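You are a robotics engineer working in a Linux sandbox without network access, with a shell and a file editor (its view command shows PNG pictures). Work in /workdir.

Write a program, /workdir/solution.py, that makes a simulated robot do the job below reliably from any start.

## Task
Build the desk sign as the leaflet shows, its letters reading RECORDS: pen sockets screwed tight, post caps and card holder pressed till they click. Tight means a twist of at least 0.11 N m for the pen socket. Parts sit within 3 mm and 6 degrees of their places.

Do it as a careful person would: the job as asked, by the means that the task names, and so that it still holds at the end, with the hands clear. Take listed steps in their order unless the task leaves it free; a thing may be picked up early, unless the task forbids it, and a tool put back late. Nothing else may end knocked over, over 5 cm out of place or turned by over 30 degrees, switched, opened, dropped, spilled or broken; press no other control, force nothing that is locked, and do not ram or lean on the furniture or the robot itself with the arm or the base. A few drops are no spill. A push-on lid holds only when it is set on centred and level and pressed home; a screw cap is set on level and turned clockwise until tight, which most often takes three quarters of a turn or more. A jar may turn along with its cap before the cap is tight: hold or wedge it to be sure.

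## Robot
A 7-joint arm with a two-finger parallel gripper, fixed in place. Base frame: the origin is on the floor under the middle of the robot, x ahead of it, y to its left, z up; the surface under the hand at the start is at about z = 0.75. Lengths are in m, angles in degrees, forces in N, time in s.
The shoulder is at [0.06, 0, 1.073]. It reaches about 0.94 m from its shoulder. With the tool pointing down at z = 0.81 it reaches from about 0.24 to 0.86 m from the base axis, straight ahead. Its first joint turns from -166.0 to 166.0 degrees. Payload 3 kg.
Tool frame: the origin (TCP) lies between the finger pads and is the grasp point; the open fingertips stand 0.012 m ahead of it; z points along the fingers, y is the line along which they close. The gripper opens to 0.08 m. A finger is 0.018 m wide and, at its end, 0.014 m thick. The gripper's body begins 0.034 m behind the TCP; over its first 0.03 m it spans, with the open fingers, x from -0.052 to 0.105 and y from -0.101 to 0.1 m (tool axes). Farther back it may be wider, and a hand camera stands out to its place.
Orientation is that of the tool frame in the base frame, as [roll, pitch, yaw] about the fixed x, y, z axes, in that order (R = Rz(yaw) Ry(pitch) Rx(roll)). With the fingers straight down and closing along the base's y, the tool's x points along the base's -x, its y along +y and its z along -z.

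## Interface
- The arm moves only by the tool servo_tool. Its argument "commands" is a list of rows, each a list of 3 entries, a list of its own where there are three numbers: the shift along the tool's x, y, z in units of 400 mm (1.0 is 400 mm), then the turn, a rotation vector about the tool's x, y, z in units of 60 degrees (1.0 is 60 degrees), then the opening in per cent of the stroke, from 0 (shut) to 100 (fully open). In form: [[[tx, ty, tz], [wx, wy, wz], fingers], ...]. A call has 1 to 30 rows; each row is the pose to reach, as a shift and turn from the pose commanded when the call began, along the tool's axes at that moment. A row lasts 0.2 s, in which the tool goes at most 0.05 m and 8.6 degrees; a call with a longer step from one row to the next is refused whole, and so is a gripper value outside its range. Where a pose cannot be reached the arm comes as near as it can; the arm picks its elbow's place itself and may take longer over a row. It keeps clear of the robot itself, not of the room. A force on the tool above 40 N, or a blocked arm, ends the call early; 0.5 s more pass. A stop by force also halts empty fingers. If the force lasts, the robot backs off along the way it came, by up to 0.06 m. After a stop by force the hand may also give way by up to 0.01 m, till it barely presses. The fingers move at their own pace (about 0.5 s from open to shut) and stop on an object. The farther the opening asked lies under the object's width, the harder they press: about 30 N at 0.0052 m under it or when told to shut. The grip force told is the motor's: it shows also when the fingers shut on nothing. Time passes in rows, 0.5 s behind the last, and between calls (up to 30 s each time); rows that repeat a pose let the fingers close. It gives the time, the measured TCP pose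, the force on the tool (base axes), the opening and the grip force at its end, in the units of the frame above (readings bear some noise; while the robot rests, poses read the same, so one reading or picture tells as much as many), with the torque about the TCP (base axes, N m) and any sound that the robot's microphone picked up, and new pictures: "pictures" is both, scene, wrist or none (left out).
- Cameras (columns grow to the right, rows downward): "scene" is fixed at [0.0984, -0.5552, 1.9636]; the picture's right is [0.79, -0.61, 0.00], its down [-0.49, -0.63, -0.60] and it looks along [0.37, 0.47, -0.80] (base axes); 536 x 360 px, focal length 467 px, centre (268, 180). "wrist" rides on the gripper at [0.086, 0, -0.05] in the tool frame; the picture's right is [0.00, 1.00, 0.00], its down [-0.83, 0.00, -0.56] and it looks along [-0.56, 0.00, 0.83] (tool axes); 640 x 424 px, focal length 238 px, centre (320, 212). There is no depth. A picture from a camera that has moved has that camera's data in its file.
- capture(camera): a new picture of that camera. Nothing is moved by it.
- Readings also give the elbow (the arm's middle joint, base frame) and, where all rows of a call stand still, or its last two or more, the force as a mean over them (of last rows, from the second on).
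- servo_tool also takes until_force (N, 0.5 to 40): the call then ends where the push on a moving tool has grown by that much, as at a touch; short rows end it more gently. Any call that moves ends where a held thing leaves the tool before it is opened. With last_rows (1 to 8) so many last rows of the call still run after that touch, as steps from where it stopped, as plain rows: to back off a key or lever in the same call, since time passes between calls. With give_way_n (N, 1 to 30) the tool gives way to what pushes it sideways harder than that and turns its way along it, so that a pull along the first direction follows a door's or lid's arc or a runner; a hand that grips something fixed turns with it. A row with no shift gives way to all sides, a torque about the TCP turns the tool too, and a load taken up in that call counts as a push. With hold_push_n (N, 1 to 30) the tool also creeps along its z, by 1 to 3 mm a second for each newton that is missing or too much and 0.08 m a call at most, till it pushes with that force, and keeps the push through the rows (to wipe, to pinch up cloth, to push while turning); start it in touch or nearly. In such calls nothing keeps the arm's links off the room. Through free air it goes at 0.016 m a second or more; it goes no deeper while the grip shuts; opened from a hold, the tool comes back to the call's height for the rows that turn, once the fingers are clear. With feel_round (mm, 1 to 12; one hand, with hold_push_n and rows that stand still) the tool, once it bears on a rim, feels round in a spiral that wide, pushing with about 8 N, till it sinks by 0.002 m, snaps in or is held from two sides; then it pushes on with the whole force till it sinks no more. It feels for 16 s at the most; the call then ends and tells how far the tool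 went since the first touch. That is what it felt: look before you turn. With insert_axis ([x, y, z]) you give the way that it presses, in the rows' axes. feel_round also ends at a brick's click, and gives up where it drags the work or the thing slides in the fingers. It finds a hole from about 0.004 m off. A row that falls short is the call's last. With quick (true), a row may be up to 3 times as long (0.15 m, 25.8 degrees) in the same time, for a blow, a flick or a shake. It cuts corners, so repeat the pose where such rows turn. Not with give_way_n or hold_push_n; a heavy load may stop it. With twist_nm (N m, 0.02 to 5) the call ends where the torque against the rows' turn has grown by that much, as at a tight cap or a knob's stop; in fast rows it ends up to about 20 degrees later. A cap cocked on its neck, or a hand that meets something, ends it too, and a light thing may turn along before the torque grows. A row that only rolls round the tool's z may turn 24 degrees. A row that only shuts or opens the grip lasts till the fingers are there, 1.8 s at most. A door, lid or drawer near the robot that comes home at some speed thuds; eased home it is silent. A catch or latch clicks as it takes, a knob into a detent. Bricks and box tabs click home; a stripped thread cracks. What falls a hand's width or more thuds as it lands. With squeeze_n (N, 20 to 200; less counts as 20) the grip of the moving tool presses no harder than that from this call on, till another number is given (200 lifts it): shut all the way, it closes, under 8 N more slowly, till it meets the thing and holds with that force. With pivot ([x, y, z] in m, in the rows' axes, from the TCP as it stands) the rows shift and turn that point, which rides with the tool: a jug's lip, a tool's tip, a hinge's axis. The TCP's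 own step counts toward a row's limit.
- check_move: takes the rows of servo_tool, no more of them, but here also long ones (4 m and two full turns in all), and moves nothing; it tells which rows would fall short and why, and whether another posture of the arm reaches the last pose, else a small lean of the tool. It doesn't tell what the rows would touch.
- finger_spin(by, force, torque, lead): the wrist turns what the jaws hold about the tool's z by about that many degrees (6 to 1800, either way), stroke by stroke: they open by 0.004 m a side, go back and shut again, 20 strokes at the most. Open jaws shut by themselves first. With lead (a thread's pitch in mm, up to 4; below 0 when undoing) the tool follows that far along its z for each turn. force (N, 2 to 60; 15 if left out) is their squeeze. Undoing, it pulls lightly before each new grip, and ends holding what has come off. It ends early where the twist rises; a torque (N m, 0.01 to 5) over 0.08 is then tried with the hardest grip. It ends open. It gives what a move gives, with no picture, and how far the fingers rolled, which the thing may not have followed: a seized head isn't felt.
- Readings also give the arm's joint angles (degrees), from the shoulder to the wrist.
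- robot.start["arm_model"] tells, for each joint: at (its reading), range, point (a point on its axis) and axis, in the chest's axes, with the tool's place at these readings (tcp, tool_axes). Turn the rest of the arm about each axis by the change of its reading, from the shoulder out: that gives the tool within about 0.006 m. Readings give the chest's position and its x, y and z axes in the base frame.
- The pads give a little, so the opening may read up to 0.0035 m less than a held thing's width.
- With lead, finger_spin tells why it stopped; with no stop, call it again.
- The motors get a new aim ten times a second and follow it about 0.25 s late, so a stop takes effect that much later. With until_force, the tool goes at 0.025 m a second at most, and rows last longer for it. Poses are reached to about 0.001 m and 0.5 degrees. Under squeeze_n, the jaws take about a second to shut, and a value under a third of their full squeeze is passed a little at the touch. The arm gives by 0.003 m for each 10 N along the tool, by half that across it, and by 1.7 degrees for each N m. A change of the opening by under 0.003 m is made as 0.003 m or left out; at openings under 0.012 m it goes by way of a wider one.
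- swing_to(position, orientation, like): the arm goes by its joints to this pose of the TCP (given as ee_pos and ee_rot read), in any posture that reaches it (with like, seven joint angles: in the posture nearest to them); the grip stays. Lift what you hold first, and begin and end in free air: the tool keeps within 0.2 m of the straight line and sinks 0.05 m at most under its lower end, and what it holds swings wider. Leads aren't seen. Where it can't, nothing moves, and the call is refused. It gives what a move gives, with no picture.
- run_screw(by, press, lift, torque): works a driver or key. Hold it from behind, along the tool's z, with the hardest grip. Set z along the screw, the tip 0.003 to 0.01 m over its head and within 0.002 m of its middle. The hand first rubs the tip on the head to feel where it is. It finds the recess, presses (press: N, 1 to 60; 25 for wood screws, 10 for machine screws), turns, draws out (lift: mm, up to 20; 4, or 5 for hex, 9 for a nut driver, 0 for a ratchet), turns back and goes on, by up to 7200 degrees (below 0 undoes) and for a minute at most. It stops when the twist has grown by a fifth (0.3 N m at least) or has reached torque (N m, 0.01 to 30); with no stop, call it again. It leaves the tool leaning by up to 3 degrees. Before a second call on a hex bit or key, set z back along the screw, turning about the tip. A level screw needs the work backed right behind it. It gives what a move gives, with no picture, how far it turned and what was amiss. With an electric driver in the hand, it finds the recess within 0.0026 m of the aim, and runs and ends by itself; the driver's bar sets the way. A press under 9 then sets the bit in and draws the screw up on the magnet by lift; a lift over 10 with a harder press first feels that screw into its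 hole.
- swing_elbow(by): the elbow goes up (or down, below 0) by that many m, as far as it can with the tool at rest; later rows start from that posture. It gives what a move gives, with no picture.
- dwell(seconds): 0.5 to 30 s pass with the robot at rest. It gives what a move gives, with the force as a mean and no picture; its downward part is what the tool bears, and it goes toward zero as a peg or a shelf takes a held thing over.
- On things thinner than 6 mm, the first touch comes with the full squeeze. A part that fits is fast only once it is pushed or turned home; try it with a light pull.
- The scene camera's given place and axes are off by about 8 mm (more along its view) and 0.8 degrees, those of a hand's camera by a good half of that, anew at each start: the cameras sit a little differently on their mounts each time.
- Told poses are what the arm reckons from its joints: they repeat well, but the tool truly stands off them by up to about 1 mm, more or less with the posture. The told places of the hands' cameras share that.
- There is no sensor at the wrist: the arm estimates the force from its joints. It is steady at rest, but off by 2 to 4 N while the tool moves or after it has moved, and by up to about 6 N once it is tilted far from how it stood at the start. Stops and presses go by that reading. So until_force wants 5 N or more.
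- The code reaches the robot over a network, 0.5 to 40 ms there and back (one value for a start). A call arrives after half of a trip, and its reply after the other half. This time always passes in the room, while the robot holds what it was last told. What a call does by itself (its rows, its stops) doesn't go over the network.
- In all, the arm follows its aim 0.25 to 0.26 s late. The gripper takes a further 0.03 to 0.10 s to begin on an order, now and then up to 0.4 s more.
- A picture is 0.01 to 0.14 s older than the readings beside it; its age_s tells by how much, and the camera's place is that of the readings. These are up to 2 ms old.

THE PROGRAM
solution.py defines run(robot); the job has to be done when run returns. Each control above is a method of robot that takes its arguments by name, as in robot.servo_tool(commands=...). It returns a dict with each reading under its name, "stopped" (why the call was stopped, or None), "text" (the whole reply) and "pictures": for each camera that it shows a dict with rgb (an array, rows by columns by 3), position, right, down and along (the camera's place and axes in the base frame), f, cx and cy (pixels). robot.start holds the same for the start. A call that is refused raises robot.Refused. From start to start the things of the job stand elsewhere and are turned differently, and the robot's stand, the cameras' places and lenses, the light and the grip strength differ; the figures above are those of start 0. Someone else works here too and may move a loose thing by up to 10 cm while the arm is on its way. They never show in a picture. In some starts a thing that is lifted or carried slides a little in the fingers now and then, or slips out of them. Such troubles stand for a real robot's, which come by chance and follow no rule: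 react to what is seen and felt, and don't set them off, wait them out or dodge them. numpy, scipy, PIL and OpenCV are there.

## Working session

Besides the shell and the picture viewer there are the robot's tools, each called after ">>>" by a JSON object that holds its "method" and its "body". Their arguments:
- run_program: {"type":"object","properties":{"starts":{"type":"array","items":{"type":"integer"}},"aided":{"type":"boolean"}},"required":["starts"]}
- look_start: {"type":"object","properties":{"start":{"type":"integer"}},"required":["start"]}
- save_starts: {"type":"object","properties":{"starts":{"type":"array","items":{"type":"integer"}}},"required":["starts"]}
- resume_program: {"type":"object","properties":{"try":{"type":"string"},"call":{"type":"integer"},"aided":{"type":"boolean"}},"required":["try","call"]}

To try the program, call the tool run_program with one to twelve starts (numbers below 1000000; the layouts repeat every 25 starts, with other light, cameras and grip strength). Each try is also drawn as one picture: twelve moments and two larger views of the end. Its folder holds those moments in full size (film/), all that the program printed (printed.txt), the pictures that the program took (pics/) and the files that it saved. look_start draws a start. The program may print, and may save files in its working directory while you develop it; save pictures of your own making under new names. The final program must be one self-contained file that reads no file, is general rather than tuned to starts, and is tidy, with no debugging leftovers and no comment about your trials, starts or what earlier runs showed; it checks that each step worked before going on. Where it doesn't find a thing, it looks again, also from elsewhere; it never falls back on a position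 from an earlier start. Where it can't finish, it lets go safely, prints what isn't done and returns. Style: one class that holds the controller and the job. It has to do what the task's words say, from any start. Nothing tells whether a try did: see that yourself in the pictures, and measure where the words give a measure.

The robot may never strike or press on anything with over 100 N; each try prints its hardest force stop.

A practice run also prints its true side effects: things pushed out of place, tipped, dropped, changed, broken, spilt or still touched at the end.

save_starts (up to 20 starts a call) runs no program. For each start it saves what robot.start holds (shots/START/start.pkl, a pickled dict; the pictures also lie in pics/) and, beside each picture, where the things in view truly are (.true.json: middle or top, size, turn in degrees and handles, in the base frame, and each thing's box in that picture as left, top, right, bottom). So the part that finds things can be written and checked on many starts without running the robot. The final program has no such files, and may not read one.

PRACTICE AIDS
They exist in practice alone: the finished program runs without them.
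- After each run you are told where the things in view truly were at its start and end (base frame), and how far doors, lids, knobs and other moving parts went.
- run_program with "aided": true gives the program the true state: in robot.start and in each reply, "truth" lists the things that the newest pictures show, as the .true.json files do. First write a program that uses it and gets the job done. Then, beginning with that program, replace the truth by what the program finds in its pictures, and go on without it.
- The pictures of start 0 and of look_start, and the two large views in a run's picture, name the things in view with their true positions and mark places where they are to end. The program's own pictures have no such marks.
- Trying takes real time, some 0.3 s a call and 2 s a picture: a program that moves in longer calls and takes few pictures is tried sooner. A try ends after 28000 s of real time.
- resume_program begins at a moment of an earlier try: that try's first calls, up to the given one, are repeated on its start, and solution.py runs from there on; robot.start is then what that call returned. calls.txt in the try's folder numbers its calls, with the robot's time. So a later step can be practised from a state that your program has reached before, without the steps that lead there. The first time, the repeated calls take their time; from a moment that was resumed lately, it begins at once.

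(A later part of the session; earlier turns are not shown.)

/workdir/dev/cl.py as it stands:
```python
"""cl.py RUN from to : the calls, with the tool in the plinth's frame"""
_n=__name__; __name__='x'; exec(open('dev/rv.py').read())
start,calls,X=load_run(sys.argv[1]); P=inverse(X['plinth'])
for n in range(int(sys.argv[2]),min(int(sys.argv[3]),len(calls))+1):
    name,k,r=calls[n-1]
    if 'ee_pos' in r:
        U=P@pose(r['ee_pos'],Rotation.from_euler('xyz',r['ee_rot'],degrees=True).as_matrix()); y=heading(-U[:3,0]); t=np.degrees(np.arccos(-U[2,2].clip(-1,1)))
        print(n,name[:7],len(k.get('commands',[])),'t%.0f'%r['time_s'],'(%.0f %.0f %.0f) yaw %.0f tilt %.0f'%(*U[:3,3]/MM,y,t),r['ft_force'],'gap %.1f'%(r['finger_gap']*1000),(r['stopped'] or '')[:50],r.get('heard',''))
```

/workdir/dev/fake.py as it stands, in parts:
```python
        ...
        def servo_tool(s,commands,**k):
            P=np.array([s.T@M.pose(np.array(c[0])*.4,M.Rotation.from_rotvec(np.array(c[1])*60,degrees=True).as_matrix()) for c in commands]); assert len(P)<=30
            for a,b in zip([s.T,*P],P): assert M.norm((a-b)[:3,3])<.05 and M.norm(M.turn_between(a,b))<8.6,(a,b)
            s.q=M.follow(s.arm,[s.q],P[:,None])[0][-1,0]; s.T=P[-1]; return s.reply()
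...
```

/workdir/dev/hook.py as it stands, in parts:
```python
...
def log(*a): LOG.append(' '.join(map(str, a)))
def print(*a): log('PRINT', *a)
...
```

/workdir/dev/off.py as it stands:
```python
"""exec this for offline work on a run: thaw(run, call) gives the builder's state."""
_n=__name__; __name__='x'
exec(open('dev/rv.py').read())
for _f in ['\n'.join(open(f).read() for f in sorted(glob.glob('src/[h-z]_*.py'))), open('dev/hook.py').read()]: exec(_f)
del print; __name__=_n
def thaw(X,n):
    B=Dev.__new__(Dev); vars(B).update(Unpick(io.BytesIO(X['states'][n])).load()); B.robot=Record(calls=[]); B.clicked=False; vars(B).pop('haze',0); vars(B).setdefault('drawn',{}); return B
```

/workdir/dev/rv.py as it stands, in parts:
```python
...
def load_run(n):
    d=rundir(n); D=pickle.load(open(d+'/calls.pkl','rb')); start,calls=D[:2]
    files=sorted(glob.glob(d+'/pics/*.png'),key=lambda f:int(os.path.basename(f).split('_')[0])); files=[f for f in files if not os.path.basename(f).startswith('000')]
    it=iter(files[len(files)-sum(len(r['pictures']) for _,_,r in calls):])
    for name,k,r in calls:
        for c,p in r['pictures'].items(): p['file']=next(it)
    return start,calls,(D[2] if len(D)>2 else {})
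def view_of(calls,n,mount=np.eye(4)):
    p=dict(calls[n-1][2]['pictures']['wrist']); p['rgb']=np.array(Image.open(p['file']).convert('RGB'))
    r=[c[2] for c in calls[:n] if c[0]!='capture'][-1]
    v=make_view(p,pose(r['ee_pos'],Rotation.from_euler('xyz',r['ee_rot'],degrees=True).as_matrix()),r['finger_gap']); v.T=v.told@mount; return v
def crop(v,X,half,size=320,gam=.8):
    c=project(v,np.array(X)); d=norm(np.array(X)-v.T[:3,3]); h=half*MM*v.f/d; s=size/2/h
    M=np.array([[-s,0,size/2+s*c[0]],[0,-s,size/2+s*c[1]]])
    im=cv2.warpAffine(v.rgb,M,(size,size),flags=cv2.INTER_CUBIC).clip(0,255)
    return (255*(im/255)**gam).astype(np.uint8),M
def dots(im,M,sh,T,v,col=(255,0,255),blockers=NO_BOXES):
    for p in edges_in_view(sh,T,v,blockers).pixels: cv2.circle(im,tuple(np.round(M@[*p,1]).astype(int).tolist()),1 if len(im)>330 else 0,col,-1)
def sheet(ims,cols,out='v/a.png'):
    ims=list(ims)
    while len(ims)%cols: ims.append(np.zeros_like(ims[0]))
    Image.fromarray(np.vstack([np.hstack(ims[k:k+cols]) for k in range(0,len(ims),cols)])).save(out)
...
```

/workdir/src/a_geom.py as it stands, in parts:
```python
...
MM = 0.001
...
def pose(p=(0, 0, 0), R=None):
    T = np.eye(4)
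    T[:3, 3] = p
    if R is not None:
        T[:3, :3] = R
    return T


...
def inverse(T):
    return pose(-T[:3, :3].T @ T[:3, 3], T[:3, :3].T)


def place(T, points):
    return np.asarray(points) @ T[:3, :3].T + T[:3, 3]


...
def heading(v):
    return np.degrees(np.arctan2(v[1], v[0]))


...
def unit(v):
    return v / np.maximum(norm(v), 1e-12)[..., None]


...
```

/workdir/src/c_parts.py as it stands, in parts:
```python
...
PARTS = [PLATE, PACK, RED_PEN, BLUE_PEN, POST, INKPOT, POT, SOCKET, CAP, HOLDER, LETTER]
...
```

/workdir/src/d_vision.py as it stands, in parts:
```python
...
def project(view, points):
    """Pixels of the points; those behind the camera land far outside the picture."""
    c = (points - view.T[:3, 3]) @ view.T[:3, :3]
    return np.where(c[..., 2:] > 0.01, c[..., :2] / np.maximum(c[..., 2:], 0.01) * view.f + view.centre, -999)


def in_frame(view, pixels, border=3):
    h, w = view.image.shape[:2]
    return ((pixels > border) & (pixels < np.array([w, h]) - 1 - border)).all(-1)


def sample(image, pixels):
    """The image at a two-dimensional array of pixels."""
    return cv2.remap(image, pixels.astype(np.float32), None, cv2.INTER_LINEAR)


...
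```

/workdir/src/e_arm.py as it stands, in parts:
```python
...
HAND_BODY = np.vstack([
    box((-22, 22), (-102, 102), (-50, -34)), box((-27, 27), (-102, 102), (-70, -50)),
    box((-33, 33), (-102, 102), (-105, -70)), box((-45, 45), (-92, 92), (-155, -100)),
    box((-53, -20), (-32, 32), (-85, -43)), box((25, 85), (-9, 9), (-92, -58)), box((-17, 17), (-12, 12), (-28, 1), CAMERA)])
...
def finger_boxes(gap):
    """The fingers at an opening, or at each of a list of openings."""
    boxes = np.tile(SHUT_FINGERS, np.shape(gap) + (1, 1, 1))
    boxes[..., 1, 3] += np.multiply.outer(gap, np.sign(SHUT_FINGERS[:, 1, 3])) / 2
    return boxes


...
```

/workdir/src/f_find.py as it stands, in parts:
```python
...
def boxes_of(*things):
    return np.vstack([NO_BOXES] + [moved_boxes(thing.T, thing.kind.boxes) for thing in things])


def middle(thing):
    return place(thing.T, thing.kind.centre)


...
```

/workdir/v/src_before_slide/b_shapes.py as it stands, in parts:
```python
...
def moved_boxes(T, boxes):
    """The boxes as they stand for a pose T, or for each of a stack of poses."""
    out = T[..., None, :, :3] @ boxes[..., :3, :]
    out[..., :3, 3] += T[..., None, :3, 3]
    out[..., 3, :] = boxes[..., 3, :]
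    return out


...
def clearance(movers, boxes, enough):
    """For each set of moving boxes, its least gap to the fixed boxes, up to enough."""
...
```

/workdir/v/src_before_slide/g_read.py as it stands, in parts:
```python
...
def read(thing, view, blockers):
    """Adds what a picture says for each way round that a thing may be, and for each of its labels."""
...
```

```bash
cd /workdir; cat dev/lg.sh; grep -E "TAKE|FORGET|PRINT|FOUND|SLIDE" runs/022_start0/log.txt | awk '{print substr($0,1,150)}' | sed -n '28,48p'; python dev/cl.py 022_start0 668 692 | cut -c1-110
```

```text
#!/bin/bash
# lg.sh RUN FROMPATTERN [lines] [width]
f=$(ls -d runs/$1 runs/$1* 2>/dev/null | head -1)/log.txt
awk -v p="$2" '$0~p{s=1} s' $f | grep -v "^  File\|^    [a-z(~]\|^        " | sed "s/,\? *{\?'stops so far': '[^']*'}\?//" | grep -v "servo_  z .* gap [0-9.]* *$" | uniq | head -${3:-60} | cut -c1-${4:-170}
  FOUND #571 card holder 0.73 (404.8 -208.3 48.0 | 180.0 0.0 94.9)
  FOUND #571 inkpot 0.55 (336.6 -150.4 14.0 | 0.0 -0.0 -101.8)
  TAKE #571 card holder None (404.8 -208.3 48.0 | 180.0 0.0 94.9) tool (404.8 -208.3 38.0 | -180.0 -0.0 -85.1) open 36 cost 19.3 aside cpu 74
  TAKE #589 card holder None (-477.0 -259.8 34.0 | 180.0 0.0 74.7) tool (-478.6 -265.6 27.4 | -180.0 30.0 -105.3) open 36 cost 16.5 aside cpu 75
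  FORGET #608 card holder (-16.8 -179.9 25.0 | -62.6 90.0 -62.3)
PRINT the card holder is not where it was
  FOUND #617 card holder 0.67 (-0.1 -178.3 25.0 | 109.2 90.0 -69.5)
  TAKE #617 card holder None (-0.1 -178.3 25.0 | 109.2 90.0 -69.5) tool (-20.2 -178.8 36.6 | 180.0 -15.0 1.3) open 36 cost 13.1 aside cpu 79
  TAKE #633 card holder None (-13.4 -184.9 25.0 | -41.8 90.0 -28.0) tool (15.7 -177.7 35.4 | 180.0 30.0 13.8) open 36 cost 9.9 aside cpu 79
  TAKE #650 card holder None (-481.0 -260.2 -0.0 | -0.0 0.0 89.9) tool (-481.0 -260.2 25.0 | 180.0 -0.0 -0.1) open 56 cost 2.7 home cpu 80
  FORGET #660 card holder (-47.0 -8.2 80.3 | -0.2 -0.5 178.5)
PRINT the card holder slipped out
  FOUND #669 card holder 0.57 (-63.1 10.6 39.0 | 90.0 0.0 -171.7)
  TAKE #669 card holder None (-63.1 10.6 39.0 | 90.0 0.0 -171.7) tool (-64.6 17.3 51.5 | 174.6 -11.8 103.3) open 59 cost 15.4 rough cpu 84
PRINT the card holder cannot be put down so
  TAKE #688 card holder None (492.8 -275.2 15.0 | 90.0 -0.0 -136.3) tool (481.1 -262.7 20.4 | 175.2 -2.7 -48.0) open 57 cost 13.8 rough cpu 85
PRINT the card holder cannot be put down so
  TAKE #706 card holder None (488.1 -272.9 15.0 | 90.0 -0.0 -148.8) tool (479.4 -258.1 20.4 | 175.2 -2.7 -60.5) open 57 cost 13.8 rough cpu 86
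PRINT the card holder cannot be put down so
  TAKE #722 card holder None (488.1 -273.1 15.0 | 90.0 -0.0 -148.5) tool (479.4 -258.3 20.4 | 175.2 -2.7 -60.2) open 57 cost 13.8 rough cpu 87
PRINT the card holder cannot be put down so
668 servo_t 6 t1401 (-137 -36 149) yaw -107 tilt 15 [-0.8, -0.3, 1.3] gap 79.5  
670 servo_t 6 t1406 (-67 17 149) yaw -77 tilt 13 [-2.8, 0.7, -1.7] gap 66.7  
671 servo_t 3 t1407 (-68 17 82) yaw -77 tilt 13 [-0.8, 0.1, 1.3] gap 66.7  
673 servo_t 2 t1408 (-66 17 72) yaw -77 tilt 13 [-1.4, 0.7, 0.5] gap 66.7  
674 servo_t 6 t1410 (-65 17 51) yaw -77 tilt 13 [-2.2, 1.6, 2.2] gap 66.7  
676 servo_t 2 t1411 (-65 18 51) yaw -77 tilt 13 [-1.5, 0.7, 2.6] gap 50.5  
677 servo_t 3 t1412 (-65 17 65) yaw -77 tilt 13 [-2.2, 1.0, 0.3] gap 50.5  
678 servo_t 3 t1414 (-65 17 75) yaw -77 tilt 13 [-0.7, -0.1, 0.0] gap 50.5  
679 servo_t 23 t1419 (159 -98 151) yaw 151 tilt 12 [-0.1, 0.4, 0.9] gap 49.9  
680 servo_t 23 t1424 (416 -231 150) yaw -3 tilt 12 [-0.2, 1.2, -0.7] gap 49.9  
681 servo_t 7 t1426 (487 -268 150) yaw -45 tilt 11 [0.0, 0.8, -1.1] gap 49.9  
682 servo_t 4 t1428 (486 -267 48) yaw -45 tilt 12 [-1.7, -0.1, 0.1] gap 49.9  
684 servo_t 2 t1428 (488 -267 33) yaw -45 tilt 14 [-1.7, 0.8, 1.2] gap 49.9  
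685 servo_t 26 t1431 (489 -267 29) yaw -45 tilt 14 [-0.9, 0.5, 0.7] gap 49.9 stopped in row 10: the force on t
686 servo_t 2 t1432 (489 -267 29) yaw -45 tilt 14 [-1.0, 0.5, 1.2] gap 57.7  
687 servo_t 5 t1434 (488 -267 62) yaw -45 tilt 14 [-1.2, -0.7, -0.6] gap 57.7  
689 servo_t 23 t1439 (484 -261 63) yaw 105 tilt 6 [0.5, 1.3, -0.5] gap 64.7  
690 servo_t 5 t1441 (484 -261 63) yaw 132 tilt 6 [0.2, 1.9, 1.4] gap 64.7  
691 servo_t 2 t1442 (483 -260 57) yaw 132 tilt 6 [-0.9, 1.4, 1.7] gap 64.7  
```

```bash
cd /workdir; grep -E "FORGET|PRINT|FOUND|SLIDE|SEEK" runs/022_start0/log.txt | awk '{print substr($0,1,130)}' | uniq | grep -v "cannot be put" | tail -32; cat > dev/clr.py <<'E'
"""clr.py RUN from to : least clearance of the hand (and held part) to each thing along the commanded rows"""
exec(open('dev/off.py').read())
start,calls,X=load_run(sys.argv[1]); a,b=int(sys.argv[2]),int(sys.argv[3])
B=thaw(X,max(n for n in X['states'] if n<=a)); P=B.site
def T_of(r): return pose(r['ee_pos'],Rotation.from_euler('xyz',r['ee_rot'],degrees=True).as_matrix())
last=next(calls[n][2] for n in range(a-2,0,-1) if 'ee_pos' in calls[n][2])
for n in range(a,b+1):
    name,k,r=calls[n-1]
    if name=='servo_tool':
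        T0=T_of(last); Ts=np.array([T0@pose(np.array(c[0])*.4,Rotation.from_rotvec(np.array(c[1])*60,degrees=True).as_matrix()) for c in k['commands']])
        M=moved_boxes(Ts,np.vstack([HAND_BODY,finger_boxes(r['finger_gap'])]))
        g=sorted((clearance(M,boxes_of(t),.05).min()/MM,t.kind.name,np.round(place(inverse(P),middle(t))/MM).tolist()) for t in B.things)
        print(n,['%.1f %s %s'%x for x in g[:3] if x[0]<15])
    if 'ee_pos' in r: last=r
E
python dev/clr.py 022_start0 660 682
```

```text
  SLIDE #56 tray (323.0 15.8 -0.0 | -0.0 -0.0 0.1) by [   0. -120.   -0.] tool (323.0 -4.2 26.0 | 180.0 -0.0 -59.7) cost 18.6
PRINT the post does not go in
  SLIDE #345 tray (-325.3 12.8 0.0 | -0.0 0.0 0.1) by [   0. -120.   -0.] tool (-325.3 12.8 26.0 | 180.0 0.0 30.3) cost 22.3
PRINT the post cap does not go in
  FORGET #466 post cap (-479.3 -262.3 13.9 | -0.3 -0.0 58.8)
PRINT the post cap slipped out
  FOUND #475 post cap 0.68 (-474.7 -262.8 0.0 | 0.0 0.0 144.5)
  SEEK #475 post cap 1 -> 0
PRINT the post cap does not go in
  FOUND #571 card holder 0.73 (404.8 -208.3 48.0 | 180.0 0.0 94.9)
  FOUND #571 inkpot 0.55 (336.6 -150.4 14.0 | 0.0 -0.0 -101.8)
  SEEK #571 card holder 1 -> 0
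  FORGET #608 card holder (-16.8 -179.9 25.0 | -62.6 90.0 -62.3)
PRINT the card holder is not where it was
  FOUND #617 card holder 0.67 (-0.1 -178.3 25.0 | 109.2 90.0 -69.5)
  SEEK #617 card holder 1 -> 0
  FORGET #660 card holder (-47.0 -8.2 80.3 | -0.2 -0.5 178.5)
PRINT the card holder slipped out
  FOUND #669 card holder 0.57 (-63.1 10.6 39.0 | 90.0 0.0 -171.7)
  SEEK #669 card holder 1 -> 0
  SLIDE #769 tray (321.7 -101.9 -0.0 | -0.0 -0.0 -0.2) by [  1. 118.   0.] tool (361.7 -102.0 26.0 | -180.0 -0.0 -104.7) cost 6.6
PRINT a tray cannot be pushed back
PRINT not done: card holder, inkpot, clip pot, card pack, letter R, letter E, letter C, letter O, letter R, letter D, letter S, re
660 ['12.8 card holder [-479.0, -259.0, 31.0]']
661 []
662 []
663 []
664 []
666 []
668 []
670 []
671 ['13.4 name plate [5.0, 54.0, 54.0]']
673 ['12.6 post cap [-84.0, 56.0, 95.0]', '13.1 name plate [5.0, 54.0, 54.0]']
674 ['10.9 post cap [-84.0, 56.0, 95.0]', '12.7 name plate [5.0, 54.0, 54.0]']
676 ['10.5 post cap [-84.0, 56.0, 95.0]', '12.5 name plate [5.0, 54.0, 54.0]', '14.7 post [-84.0, 57.0, 52.0]']
677 ['12.1 post cap [-84.0, 56.0, 95.0]', '14.3 name plate [5.0, 54.0, 54.0]']
678 ['12.5 post cap [-84.0, 56.0, 95.0]', '14.7 name plate [5.0, 54.0, 54.0]']
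679 ['14.7 name plate [5.0, 54.0, 54.0]']
680 []
681 []
682 []
```

```bash
cd /workdir; ls runs/022_start0/film; ls runs/022_start0/pics | tail -22 | tr '\n' ' '; python dev/cl.py 022_start0 725 800 | cut -c1-100 | awk 'NR%1==0' | tail -42
```

```text
00_0s.png
01_34s.png
02_60s.png
03_130s.png
04_185s.png
05_338s.png
06_420s.png
07_676s.png
08_941s.png
09_1237s.png
10_1373s.png
11_1558s.png
786_wrist.json 786_wrist.png 791_wrist.json 791_wrist.png 793_wrist.json 793_wrist.png 796_wrist.json 796_wrist.png 801_wrist.json 801_wrist.png 806_wrist.json 806_wrist.png 808_wrist.json 808_wrist.png 811_wrist.json 811_wrist.png 816_wrist.json 816_wrist.png 822_wrist.json 822_wrist.png 832_wrist.json 832_wrist.png 733 servo_t 3 t1487 (479 -260 42) yaw 120 tilt 3 [0.9, 1.3, 0.3] gap 49.9  
735 servo_t 2 t1488 (479 -261 28) yaw 120 tilt 3 [-0.2, 0.8, -0.9] gap 49.9  
736 servo_t 27 t1491 (479 -260 21) yaw 120 tilt 3 [-1.2, 1.5, 0.1] gap 49.9 stopped in row 14: the f
737 servo_t 2 t1492 (479 -260 21) yaw 120 tilt 3 [-1.0, 1.3, -0.2] gap 57.1  
738 servo_t 5 t1494 (479 -260 60) yaw 120 tilt 3 [-0.8, 0.6, 0.8] gap 57.1  
740 servo_t 3 t1496 (485 -257 57) yaw 118 tilt 5 [-0.9, 2.4, 1.2] gap 65.0  
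742 servo_t 2 t1496 (483 -257 49) yaw 118 tilt 5 [-0.8, 0.8, 2.0] gap 65.0  
743 servo_t 8 t1499 (482 -258 20) yaw 118 tilt 5 [-0.2, -0.3, 0.7] gap 65.0  
745 servo_t 2 t1500 (482 -258 23) yaw 118 tilt 5 [-1.4, -0.5, 3.6] gap 49.9  
746 servo_t 3 t1501 (482 -258 32) yaw 118 tilt 6 [-0.5, -2.0, -1.5] gap 49.9  
747 servo_t 3 t1502 (482 -258 42) yaw 118 tilt 6 [1.1, -0.7, -0.1] gap 49.9  
748 servo_t 3 t1504 (480 -260 43) yaw 120 tilt 2 [0.4, 1.1, -0.5] gap 49.9  
750 servo_t 2 t1505 (484 -260 29) yaw 120 tilt 4 [0.1, 0.9, -0.9] gap 49.9  
751 servo_t 26 t1508 (485 -261 22) yaw 120 tilt 3 [-0.7, 2.5, 0.4] gap 49.9 stopped in row 15: the f
752 servo_t 2 t1509 (485 -261 22) yaw 120 tilt 3 [-0.6, 2.6, 0.1] gap 57.1  
753 servo_t 5 t1511 (485 -260 58) yaw 120 tilt 3 [0.2, -1.2, -1.8] gap 57.1  
755 servo_t 3 t1512 (490 -259 58) yaw 118 tilt 6 [-0.4, -0.2, -0.2] gap 65.0  
757 servo_t 2 t1513 (489 -259 48) yaw 118 tilt 5 [-0.2, -0.8, 1.4] gap 65.0  
758 servo_t 8 t1515 (487 -260 20) yaw 118 tilt 6 [0.2, -1.2, 1.5] gap 65.0  
760 servo_t 2 t1516 (487 -260 20) yaw 118 tilt 6 [0.0, -1.0, 0.9] gap 51.3  
761 servo_t 3 t1518 (487 -260 32) yaw 118 tilt 6 [0.1, -1.8, -0.9] gap 51.3  
762 servo_t 3 t1519 (487 -260 42) yaw 118 tilt 6 [0.1, -1.9, -1.1] gap 51.3  
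763 servo_t 4 t1520 (480 -261 40) yaw 105 tilt 3 [-0.4, -0.2, -1.7] gap 51.3  
765 servo_t 2 t1522 (478 -259 26) yaw 104 tilt 3 [1.4, -0.5, -0.8] gap 51.3  
766 servo_t 26 t1524 (479 -259 22) yaw 104 tilt 3 [0.5, -0.4, 0.4] gap 51.3 stopped in row 8: the fo
767 servo_t 2 t1525 (479 -259 22) yaw 104 tilt 3 [0.4, -0.2, 0.6] gap 59.2  
768 servo_t 6 t1526 (478 -259 62) yaw 104 tilt 3 [-1.5, -0.4, -0.5] gap 59.2  
770 servo_t 8 t1529 (361 -103 93) yaw 75 tilt 0 [-0.5, -1.9, 0.1] gap 80.0  
771 servo_t 3 t1530 (363 -103 46) yaw 75 tilt 0 [0.7, 0.3, -1.2] gap 80.0  
772 servo_t 2 t1531 (361 -102 46) yaw 75 tilt 0 [-1.4, -0.5, -0.7] gap 80.0  
773 servo_t 27 t1537 (362 -102 26) yaw 75 tilt 0 [-0.3, -0.2, 2.0] gap 80.0 stopped in row 24: the f
774 servo_t 6 t1539 (362 -102 26) yaw 75 tilt 0 [-7.5, 3.9, 22.0] gap 79.8  
775 servo_t 20 t1543 (364 18 26) yaw 75 tilt 0 [-2.0, -0.5, 23.1] gap 79.8  
776 servo_t 2 t1544 (363 17 26) yaw 75 tilt 0 [2.0, -2.9, 4.5] gap 80.0  
777 servo_t 4 t1545 (363 16 73) yaw 75 tilt 0 [0.2, 0.3, 0.7] gap 80.0  
778 servo_t 8 t1548 (341 44 190) yaw 75 tilt 15 [-1.0, -0.4, 0.9] gap 80.0  
780 servo_t 2 t1550 (341 44 190) yaw 75 tilt 15 [-1.0, -0.3, 0.9] gap 80.0  
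781 servo_t 4 t1551 (341 44 230) yaw 75 tilt 15 [-0.1, -0.6, -0.5] gap 80.0  
782 servo_t 2 t1553 (341 44 230) yaw 75 tilt 15 [-0.2, -0.6, -0.4] gap 80.0  
783 servo_t 4 t1554 (341 44 270) yaw 75 tilt 15 [0.1, 0.0, -1.3] gap 80.0  
784 servo_t 13 t1557 (1 -201 271) yaw 90 tilt 0 [-1.2, -0.6, 0.7] gap 80.0  
785 servo_t 2 t1558 (-0 -201 251) yaw 90 tilt 0 [-1.9, -0.3, 0.9] gap 80.0  
```

```bash
cd /workdir; python - <<'E'
import cv2,numpy as np
ims=[cv2.imread('runs/022_start0/film/%s.png'%n) for n in ('10_1373s','11_1558s')]
print(ims[0].shape)
cv2.imwrite('v/a.png',np.hstack([cv2.resize(i,None,fx=640/i.shape[1],fy=640/i.shape[1]) for i in ims]))
E
```

```text
(400, 640, 3)
```

View /workdir/v/a.png

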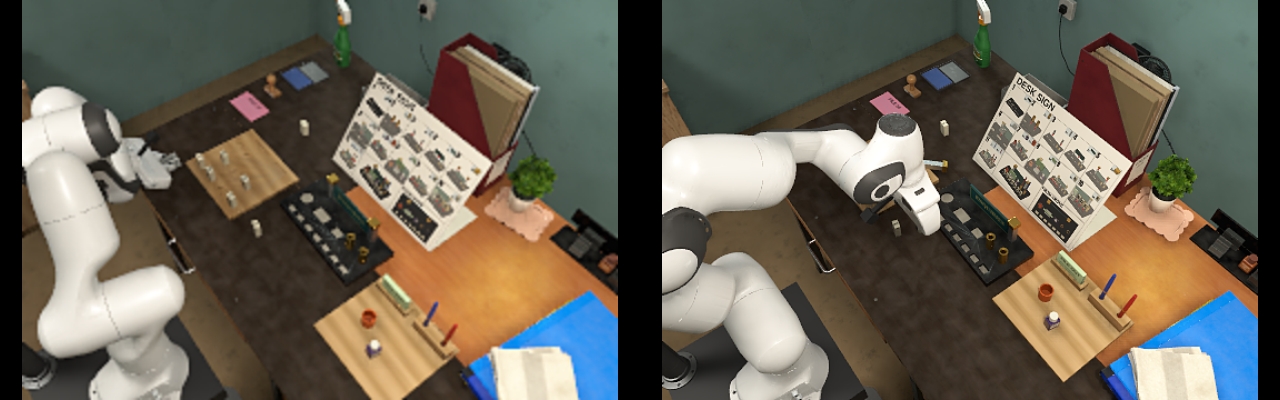

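```bash
cd /workdir; ls runs/022_start0 | tr '\n' ' '; cat > /tmp/q.py <<'E'
exec(open('dev/off.py').read())
start,calls,X=load_run('022_start0'); P=X['plinth']; ims=[]
for n in range(669,786):
    if calls[n-1][0]=='capture':
        v=view_of(calls,n,X['mount']); p=project(v,place(P,np.array([[-.1,.06,.07]])))[0]
        if in_frame(v,p,0):
            im=cv2.getRectSubPix(np.ascontiguousarray(v.rgb),(200,150),tuple(p)); im=cv2.resize(im,None,fx=1.5,fy=1.5); im=np.ascontiguousarray(im[::-1,::-1]); cv2.putText(im,str(n),(2,14),0,.5,(255,0,255)); ims.append(im)
print(len(ims)); sheet(ims[:8],4,'v/a.png')
E
python /tmp/q.py
```

```text
calls.pkl calls.txt film film.png log.txt pics printed.txt solution.py 3
```

View /workdir/v/a.png

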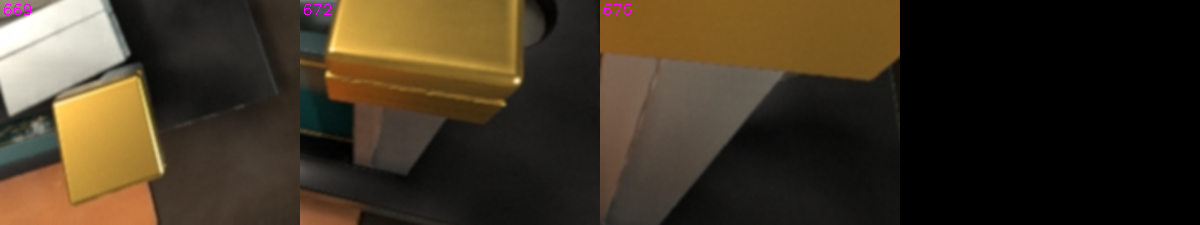

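```bash
cd /workdir; grep -n -E " 14(0[5-9]|1[0-2])\.[0-9]" runs/022_start0/calls.txt | head -12 | cut -c1-120; cat dev/build.py; ls dev/x*.py
cat > dev/x20.py <<'E'
def EXPERIMENT(B):
    R = B.robot.robot
    for n, (name, k) in CALLS:
        if name == 'servo_tool':
            r = R.servo_tool(**k, pictures='scene')
            cv2.imwrite('s%d.png' % n, r['pictures']['scene']['rgb'][..., ::-1]); log(n, r['ft_force'], r.get('heard'), r['stopped'])
E
python - <<'E'
import pickle
exec(open('dev/off.py').read())
start,calls,X=load_run('022_start0')
open('dev/x20.py','a').write('CALLS = %r\n'%[(n,calls[n-1][:2]) for n in range(676,688)])
print([c[2].get('time_s') for c in calls[672:678]], [ (n+1,c[2]['heard']) for n,c in enumerate(calls) if c[2].get('heard') and n>640])
E
```

```text
670:670 1405.6 s servo_tool
671:671 1406.8 s servo_tool
672:672 1406.8 s capture
673:673 1407.7 s servo_tool
674:674 1409.5 s servo_tool
675:675 1409.5 s capture
676:676 1411.1 s servo_tool
677:677 1412.2 s servo_tool
"""build.py [hook files...] [state=RUN:CALL]"""
import sys,glob,pickle,base64
s=''.join(open(f).read() for f in sorted(glob.glob('src/*.py')))
for h in sys.argv[1:]:
    if h.startswith('state='):
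        run,n=h[6:].split(':'); d=glob.glob(f'runs/{run}*')[0]; X=pickle.load(open(d+'/calls.pkl','rb'))[2]
        s+='\nOFFSET = %d\n'%(int(n)+(263 if run.startswith('016') else 0))
        s+='\nSTATE = %r\n'%base64.b64encode(X['states'][int(n)]).decode()
    else: s+='\n'+open(h).read()
open('solution.py','w').write(s)
dev/x1.py
dev/x2.py
dev/x20.py
dev/x21.py
dev/x3.py
[1407.7, 1409.5, None, 1411.1, 1412.2, 1413.5] []
```

```bash
cd /workdir; python - <<'E'
import re
s=open('dev/x20.py').read()
calls=s[s.index('CALLS ='):]
open('solution.py','w').write('''import cv2
def run(R):
    for n, (name, k) in CALLS:
        if name == 'servo_tool':
            r = R.servo_tool(**k, pictures='scene')
            cv2.imwrite('s%d.png' % n, r['pictures']['scene']['rgb'][..., ::-1]); print(n, r['ft_force'], r.get('heard'), r['stopped'])
'''+calls)
E
```

```text
(no output)
```

>>> {"method": "resume_program", "body": {"try": "022_start0", "call": 675}}

```text
start 0: the program ran to its end; ended at 1434 s after 11 calls; force stops 3, the hardest at 55 N; side effects: none; picture: runs/023_start0/film.png
truly, at the start (base frame, m): sign plinth middle [0.635, 0.06, 0.766], turned -90.0 degrees; letter block middle [0.565, 0.415, 0.78], turned -90.0 degrees; letter block middle [0.786, 0.411, 0.772], turned 80.0 degrees; letter block middle [0.565, 0.295, 0.78], turned -90.0 degrees; letter block middle [0.565, 0.475, 0.78], turned -90.0 degrees; letter block middle [0.63, 0.325, 0.78], turned -90.0 degrees; letter block middle [0.63, 0.445, 0.78], turned -90.0 degrees; letter block middle [0.416, 0.268, 0.772], turned -98.0 degrees; grooved post middle [0.698, 0.48, 0.802], turned -90.0 degrees; grooved post middle [0.698, 0.425, 0.802], turned -90.0 degrees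; name plate middle [0.75, 0.385, 0.788], turned -90.0 degrees; red desk pen middle [0.734, -0.363, 0.834], turned -90.0 degrees; blue desk pen middle [0.735, -0.303, 0.834], turned -90.0 degrees; clip pot middle [0.642, -0.209, 0.781], turned -18.0 degrees; card pack middle [0.735, -0.2, 0.794], turned -90.0 degrees; violet inkpot middle [0.604, -0.275, 0.791], turned -15.0 degrees
truly, at the end (base frame, m): sign plinth middle [0.63, 0.056, 0.766], turned -92.0 degrees; letter block middle [0.45, 0.418, 0.78], turned -90.0 degrees; letter block middle [0.786, 0.411, 0.772], turned 80.0 degrees; letter block middle [0.45, 0.478, 0.78], turned -91.0 degrees; letter block middle [0.514, 0.327, 0.78], turned -90.0 degrees; letter block middle [0.515, 0.447, 0.78], turned -90.0 degrees; grooved post middle [0.685, -0.036, 0.802], turned 88.0 degrees; grooved post middle [0.602, 0.242, 0.801], turned 180.0 degrees; name plate middle [0.648, 0.061, 0.776], turned -73.0 degrees; red desk pen middle [0.621, -0.368, 0.834], turned -90.0 degrees; blue desk pen middle [0.622, -0.307, 0.834], turned -90.0 degrees; card pack middle [0.618, -0.202, 0.794], turned -90.0 degrees; violet inkpot middle [0.484, -0.276, 0.791], turned -12.0 degrees; post cap middle [0.685, -0.036, 0.845], turned 88.0 degrees; post cap middle [0.602, 0.242, 0.757], turned 89.0 degrees; pen socket middle [0.62, -0.074, 0.798], turned -80.0 degrees
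676 [-1.5, 0.7, 2.6] None None
677 [-2.1, 0.9, 0.0] None None
678 [-0.7, -0.4, 0.3] None None
679 [-0.1, 0.4, -1.6] None None
680 [-0.4, 0.8, -0.4] None None
681 [-0.7, 1.6, 0.2] None None
682 [-0.5, -0.9, 0.5] None None
684 [0.1, 0.5, -0.3] None None
685 [-0.4, -0.5, -0.6] None stopped in row 14: the force on the tool changed by as much as was asked; the commanded pose now lies on the row's line, as far along as the tool got
686 [-1.5, -0.9, -0.7] None None
687 [-2.0, -1.1, 0.0] None None
```

```bash
cd /workdir; ls runs/023_start0/ runs/023_start0/film | tr '\n' ' '; python - <<'E'
import cv2,numpy as np,glob
ims=[cv2.resize(cv2.imread('runs/023_start0/s%d.png'%n)[100:280,170:400],None,fx=1.8,fy=1.8,interpolation=cv2.INTER_CUBIC) for n in (676,678,679)]
cv2.imwrite('v/a.png',np.hstack(ims))
E
```

```text
runs/023_start0/: calls.txt film film.png pics printed.txt s676.png s677.png s678.png s679.png s680.png s681.png s682.png s684.png s685.png s686.png s687.png solution.py  runs/023_start0/film: 00_0s.png 01_50s.png 02_86s.png 03_185s.png 04_338s.png 05_599s.png 06_835s.png 07_1237s.png 08_1411s.png 09_1424s.png 10_1428s.png 11_1434s.png 
```

View /workdir/v/a.png

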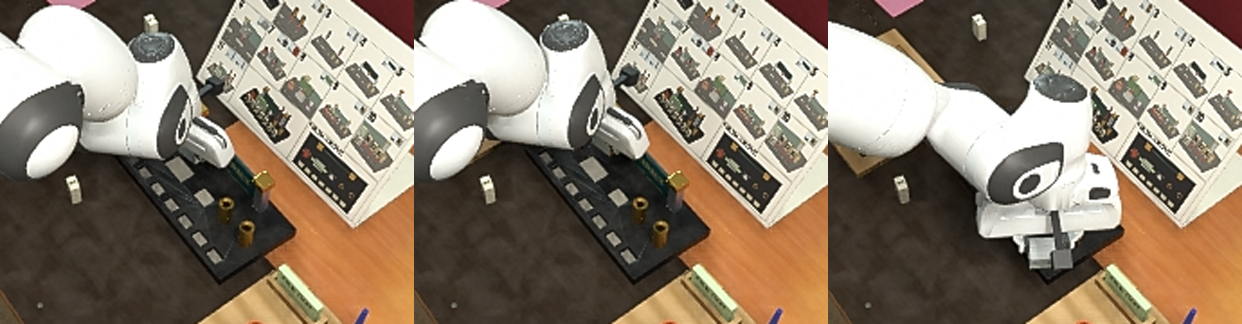

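```bash
cd /workdir; python - <<'E'
import cv2,numpy as np,glob
ims=[cv2.resize(cv2.imread('runs/023_start0/s%d.png'%n)[100:280,170:400],None,fx=1.8,fy=1.8,interpolation=cv2.INTER_CUBIC) for n in (680,682)]
f=cv2.imread('runs/023_start0/film/08_1411s.png'); ims.append(cv2.resize(f[110:310,205:461],(414,324)))
cv2.imwrite('v/a.png',np.hstack(ims))
E
grep -E "^67[6-9]|^680" runs/023_start0/calls.txt; python - <<'E'
exec(open('dev/off.py').read())
start,calls,X=load_run('022_start0'); P=inverse(X['plinth'])
def T_of(r): return pose(r['ee_pos'],Rotation.from_euler('xyz',r['ee_rot'],degrees=True).as_matrix())
T0=T_of(calls[677][2])
for c in calls[678][1]['commands'][:14]:
    U=P@T0@pose(np.array(c[0])*.4,Rotation.from_rotvec(np.array(c[1])*60,degrees=True).as_matrix()); print(np.round(U[:3,3]/MM),round(heading(-U[:3,0])),end='; ')
E
```

```text
676 1411.1 s servo_tool
677 1412.2 s servo_tool
678 1413.4 s servo_tool
679 1418.5 s servo_tool
680 1423.6 s servo_tool
[-65.  17. 100.] -77; [-65.  17. 125.] -77; [-65.  17. 150.] -77; [-53.  11. 150.] -84; [-42.   5. 150.] -90; [-30.  -1. 150.] -97; [-18.  -7. 150.] -104; [ -6. -13. 150.] -111; [  5. -19. 150.] -118; [ 17. -25. 150.] -125; [ 29. -31. 150.] -132; [ 41. -37. 150.] -139; [ 52. -43. 150.] -146; [ 64. -49. 150.] -153; 
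```

View /workdir/v/a.png

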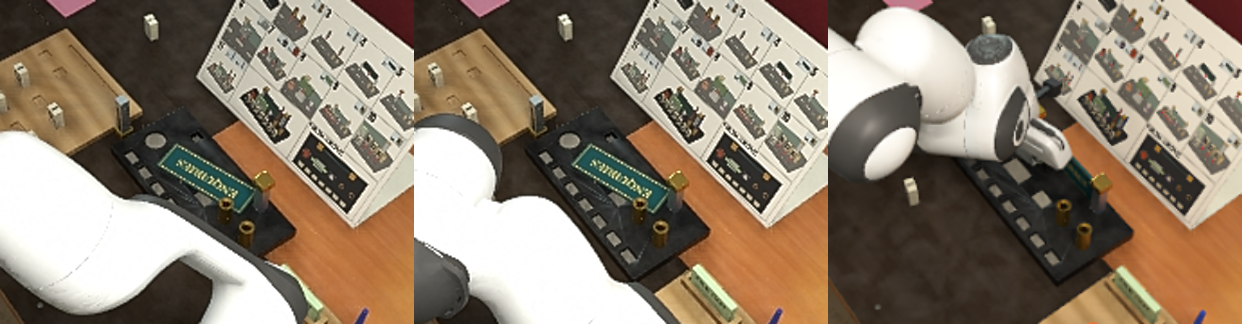

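```bash
cd /workdir; python - <<'E'
s=open('dev/x20.py').read()
calls=s[s.index('CALLS ='):]
open('solution.py','w').write('''import cv2, numpy as np
def run(R):
    ims=[]
    def shot(r,n):
        im=np.ascontiguousarray(r['pictures']['wrist']['rgb'][::-1,::-1,::-1]); cv2.putText(im,n,(2,24),0,.9,(255,0,255),2); ims.append(cv2.resize(im,(320,212))); print(n, r['ee_pos'], r['ft_force'], r.get('heard'), r['stopped'])
    for n, (name, k) in CALLS[:3]:
        shot(R.servo_tool(**k, pictures='wrist'),str(n))
    rows=CALLS[3][1][1]['commands']
    for j in range(3): shot(R.servo_tool(commands=rows[:1], pictures='wrist'),'up%d'%j)
    for j in range(2): shot(R.servo_tool(commands=[[[0,0,0],[0,0,0.12],0]], pictures='wrist'),'turn%d'%j)
    cv2.imwrite('s.png',np.vstack([np.hstack(ims[:4]),np.hstack(ims[4:])]))
'''+calls)
E
```

```text
(no output)
```

>>> {"method": "resume_program", "body": {"try": "022_start0", "call": 675}}

```text
start 0: the program ran to its end; ended at 1417 s after 8 calls; force stops 0; side effects: sign holder is still touched; picture: runs/024_start0/film.png
truly, at the start (base frame, m): sign plinth middle [0.635, 0.06, 0.766], turned -90.0 degrees; letter block middle [0.565, 0.415, 0.78], turned -90.0 degrees; letter block middle [0.786, 0.411, 0.772], turned 80.0 degrees; letter block middle [0.565, 0.295, 0.78], turned -90.0 degrees; letter block middle [0.565, 0.475, 0.78], turned -90.0 degrees; letter block middle [0.63, 0.325, 0.78], turned -90.0 degrees; letter block middle [0.63, 0.445, 0.78], turned -90.0 degrees; letter block middle [0.416, 0.268, 0.772], turned -98.0 degrees; grooved post middle [0.698, 0.48, 0.802], turned -90.0 degrees; grooved post middle [0.698, 0.425, 0.802], turned -90.0 degrees; name plate middle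 [0.75, 0.385, 0.788], turned -90.0 degrees; red desk pen middle [0.734, -0.363, 0.834], turned -90.0 degrees; blue desk pen middle [0.735, -0.303, 0.834], turned -90.0 degrees; clip pot middle [0.642, -0.209, 0.781], turned -18.0 degrees; card pack middle [0.735, -0.2, 0.794], turned -90.0 degrees; violet inkpot middle [0.604, -0.275, 0.791], turned -15.0 degrees
truly, at the end (base frame, m): sign plinth middle [0.63, 0.056, 0.766], turned -92.0 degrees; letter block middle [0.45, 0.418, 0.78], turned -90.0 degrees; letter block middle [0.449, 0.298, 0.78], turned -90.0 degrees; letter block middle [0.45, 0.478, 0.78], turned -91.0 degrees; letter block middle [0.514, 0.327, 0.78], turned -90.0 degrees; letter block middle [0.515, 0.447, 0.78], turned -90.0 degrees; letter block middle [0.455, 0.18, 0.772], turned -105.0 degrees; grooved post middle [0.686, -0.038, 0.803], turned 88.0 degrees; grooved post middle [0.69, 0.143, 0.869], turned -97.0 degrees; name plate middle [0.687, 0.054, 0.836], turned -91.0 degrees; red desk pen middle [0.621, -0.368, 0.834], turned -90.0 degrees; blue desk pen middle [0.622, -0.307, 0.834], turned -90.0 degrees; clip pot middle [0.525, -0.21, 0.781], turned -18.0 degrees; card pack middle [0.618, -0.202, 0.794], turned -90.0 degrees; violet inkpot middle [0.484, -0.276, 0.791], turned -12.0 degrees; post cap middle [0.688, -0.041, 0.846], turned 87.0 degrees
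676 [0.6522, 0.1225, 0.8014] [-1.5, 0.7, 2.6] None None
677 [0.6521, 0.1225, 0.8153] [-2.1, 0.9, 0.0] None None
678 [0.6518, 0.1226, 0.8253] [-0.7, -0.4, 0.3] None None
up0 [0.6519, 0.1223, 0.8508] [0.3, -0.8, -1.2] None None
up1 [0.6518, 0.1222, 0.8752] [-0.1, -0.1, -2.3] None None
up2 [0.6515, 0.1226, 0.9011] [-3.0, 0.7, -0.2] None None
turn0 [0.6522, 0.1222, 0.9014] [-2.4, 0.2, -0.9] None None
turn1 [0.6512, 0.1225, 0.9009] [-2.0, 1.0, -1.7] None None
```

View /workdir/runs/024_start0/s.png

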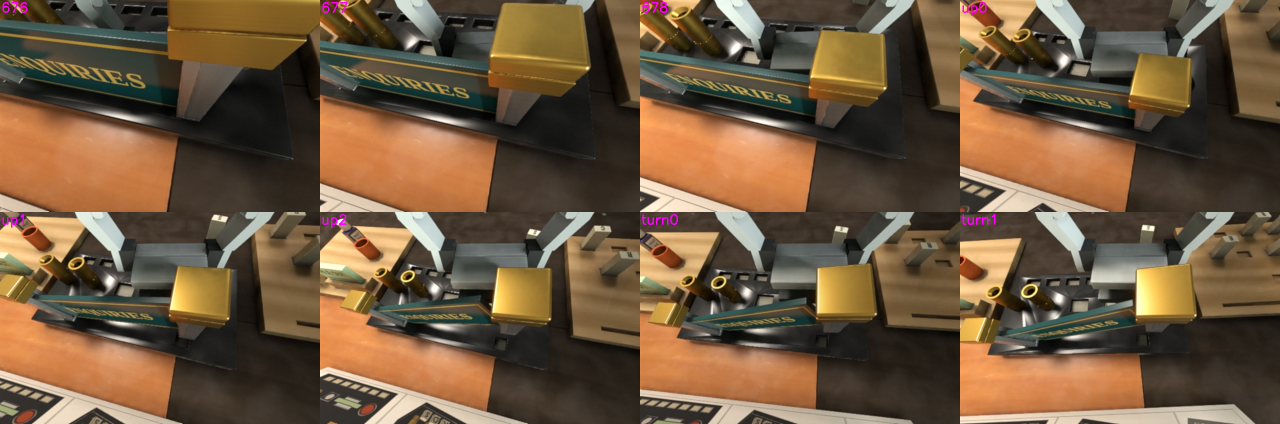

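```bash
cd /workdir; grep -E "TAKE.*pen None|FORGET.*pen |refit.*(red|blue) pen" runs/022_start12/log.txt | cut -c1-140 | head -12; grep -n "def crop" -A12 dev/rv.py; grep -n "def dots" -A8 dev/rv.py; grep -E "refit.*holder" runs/022_start0/log.txt | cut -c1-120 | head -8
```

```text
  TAKE #500 red pen None (416.7 -74.6 17.7 | 1.1 -1.4 3.9) tool (414.4 -76.9 121.6 | -179.9 1.8 -131.1) open 16 cost 0.7 home cpu 36
   refit #502 red pen 0.72 (422.6 -69.9 17.7 | -2.4 -1.6 3.8) [5.3 8.8 -0.1 | -3.5 -0.5 -0.1] [0. 0.]
   refit #505 red pen 0.69 (417.9 -77.3 17.7 | -6.1 1.1 3.6) [-1.7 -2.9 -0.3 | -3.9 2.5 -0.2] [0. 0.]
   refit #516 red pen 0.70 (71.5 -10.0 38.0 | -0.6 -0.4 -0.9) [-2.8 0.6 -0.0 | -0.6 -0.4 -0.0] [0. 0.]
  TAKE #516 blue pen None (356.8 -79.7 17.4 | 0.6 -1.3 3.9) tool (354.5 -81.0 121.4 | 179.9 -1.4 33.9) open 16 cost 0.7 home cpu 38
   refit #520 blue pen 0.47 (354.3 -82.8 17.4 | -3.0 -6.8 4.1) [-9.1 0.6 -0.5 | -3.2 -5.7 0.0] [0. 0.]
   refit #523 blue pen 0.37 (358.7 -81.7 17.4 | -1.9 -6.9 4.1) [4.3 -0.1 0.0 | 1.1 -0.1 0.1] [0. 0.]
  FORGET #525 blue pen (358.7 -81.7 17.4 | -1.9 -6.9 4.1)
19:def crop(v,X,half,size=320,gam=.8):
20-    c=project(v,np.array(X)); d=norm(np.array(X)-v.T[:3,3]); h=half*MM*v.f/d; s=size/2/h
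21-    M=np.array([[-s,0,size/2+s*c[0]],[0,-s,size/2+s*c[1]]])
22-    im=cv2.warpAffine(v.rgb,M,(size,size),flags=cv2.INTER_CUBIC).clip(0,255)
23-    return (255*(im/255)**gam).astype(np.uint8),M
24-def dots(im,M,sh,T,v,col=(255,0,255),blockers=NO_BOXES):
25-    for p in edges_in_view(sh,T,v,blockers).pixels: cv2.circle(im,tuple(np.round(M@[*p,1]).astype(int).tolist()),1 if len(im)>330 else 0,col,-1)
26-def sheet(ims,cols,out='v/a.png'):
27-    ims=list(ims)
28-    while len(ims)%cols: ims.append(np.zeros_like(ims[0]))
29-    Image.fromarray(np.vstack([np.hstack(ims[k:k+cols]) for k in range(0,len(ims),cols)])).save(out)
30-if __name__=='__main__':
31-    start,calls,X=load_run(sys.argv[1]); a=sys.argv[2:]; o=dict(x.split('=') for x in a if '=' in x); ims=[]
24:def dots(im,M,sh,T,v,col=(255,0,255),blockers=NO_BOXES):
25-    for p in edges_in_view(sh,T,v,blockers).pixels: cv2.circle(im,tuple(np.round(M@[*p,1]).astype(int).tolist()),1 if len(im)>330 else 0,col,-1)
26-def sheet(ims,cols,out='v/a.png'):
27-    ims=list(ims)
28-    while len(ims)%cols: ims.append(np.zeros_like(ims[0]))
29-    Image.fromarray(np.vstack([np.hstack(ims[k:k+cols]) for k in range(0,len(ims),cols)])).save(out)
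30-if __name__=='__main__':
31-    start,calls,X=load_run(sys.argv[1]); a=sys.argv[2:]; o=dict(x.split('=') for x in a if '=' in x); ims=[]
32-    size=int(o.get('size',320))
   refit #574 card holder 0.58 (405.1 -207.9 48.0 | 180.0 0.0 95.3) [0.3 0.5 -0.0 | 0.0 0.0 0.3] 
   refit #577 card holder 0.38 (404.8 -207.8 48.0 | 180.0 -0.0 96.4) [-0.3 0.1 -0.0 | 0.0 0.0 1.1] 
   refit #589 card holder 0.61 (-477.0 -259.8 34.0 | 180.0 0.0 74.7) [3.5 -0.2 0.0 | 0.0 -0.0 -0.6] 
   refit #592 card holder 0.46 (-477.2 -259.7 34.0 | 180.0 0.0 75.6) [-0.2 0.1 -0.0 | -0.0 0.0 0.9] 
   refit #595 card holder 0.24 (-477.2 -259.7 34.0 | 180.0 0.0 75.6) [0.0 0.0 0.0 | 0.0 0.0 0.0] 
   refit #608 card holder 0.20 (-16.8 -179.9 25.0 | -62.6 90.0 -62.3) [0.0 0.0 0.0 | 0.0 0.0 0.0] 
   refit #620 card holder 0.88 (-0.9 -178.6 25.0 | 65.6 90.0 -113.9) [-0.8 -0.0 0.0 | -0.0 0.0 -0.9] 
   refit #623 card holder 0.61 (-0.4 -178.4 25.0 | 57.2 90.0 -121.8) [0.6 0.0 0.0 | -0.0 0.0 0.5] 
```

```bash
cd /workdir; cat > /tmp/q.py <<'E'
exec(open('dev/off.py').read())
ims=[]
for run,ns,half in (('022_start12',(502,516,520,523),80),('022_start0',(574,589,620,653),42)):
    start,calls,X=load_run(run)
    for n in ns:
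        T,name=next((T,name) for m,name,T in X['trace'] if m==n and name!='plinth'); kind=next(k for k in PARTS if k.name==name)
        v=view_of(calls,n,X['mount']); im,M=crop(v,place(T,kind.centre),half); dots(im,M,kind,T,v); ims.append(im)
sheet(ims,4)
E
python /tmp/q.py
```

```text
(no output)
```

View /workdir/v/a.png

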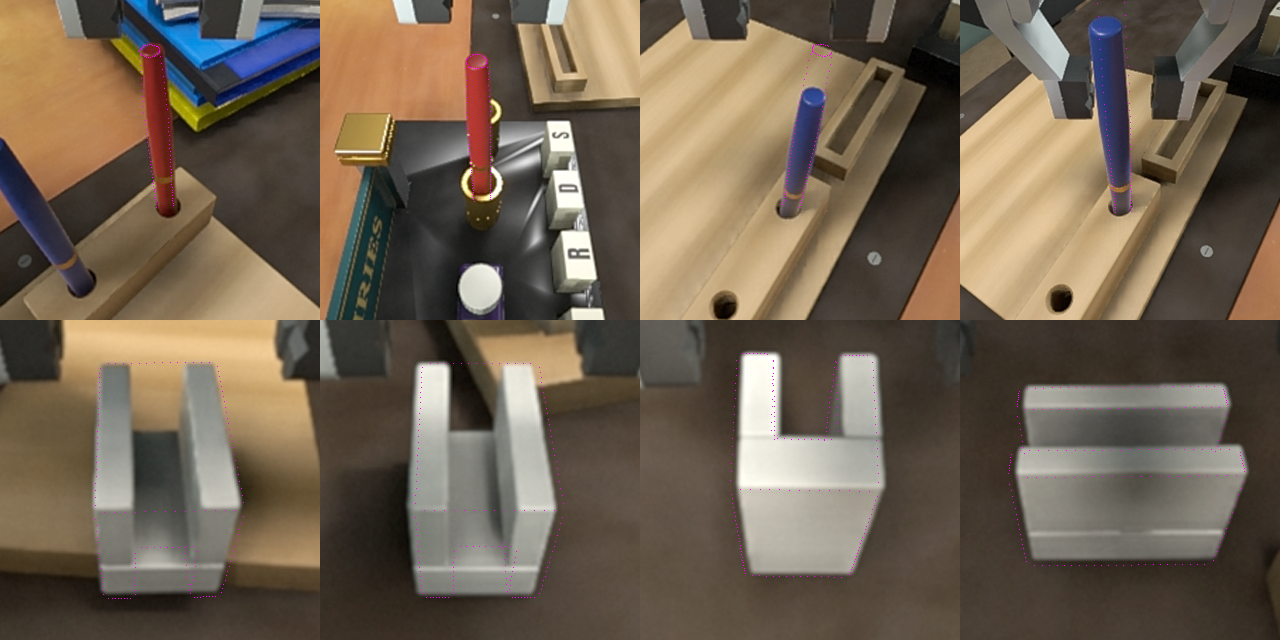

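```bash
cd /workdir; cat > /tmp/q.py <<'E'
exec(open('dev/off.py').read())
ims=[]
start,calls,X=load_run('022_start12')
L=[(m,T) for m,name,T in X['trace'] if name=='red pen' and m>500]; print([m for m,_ in L])
for n,T in L[:4]:
    v=view_of(calls,n,X['mount'])
    # rectify along the axis: z upward, across sideways
    side=unit(np.cross(T[:3,2],v.T[:3,3]-T[:3,3])); toward=np.cross(side,T[:3,2])
    z,u=np.meshgrid(np.arange(-10,140,.125),np.arange(-9,9,.125))
    Xp=T[:3,3]+MM*(z[...,None]*T[:3,2]+u[...,None]*side+np.sqrt(np.maximum(25-u*u,0))[...,None]*toward*(1 if n else 0))
    im=sample(v.rgb,project(v,Xp)).copy()
    for k in range(0,140,10): cv2.putText(im,str(k),(int((k+10)*8),12),0,.4,(255,255,255)); cv2.line(im,(int((k+10)*8),0),(int((k+10)*8),20),(255,255,255))
    ims.append(im)
sheet(ims,1)
E
python /tmp/q.py
```

```text
[502, 505, 510, 516]
```

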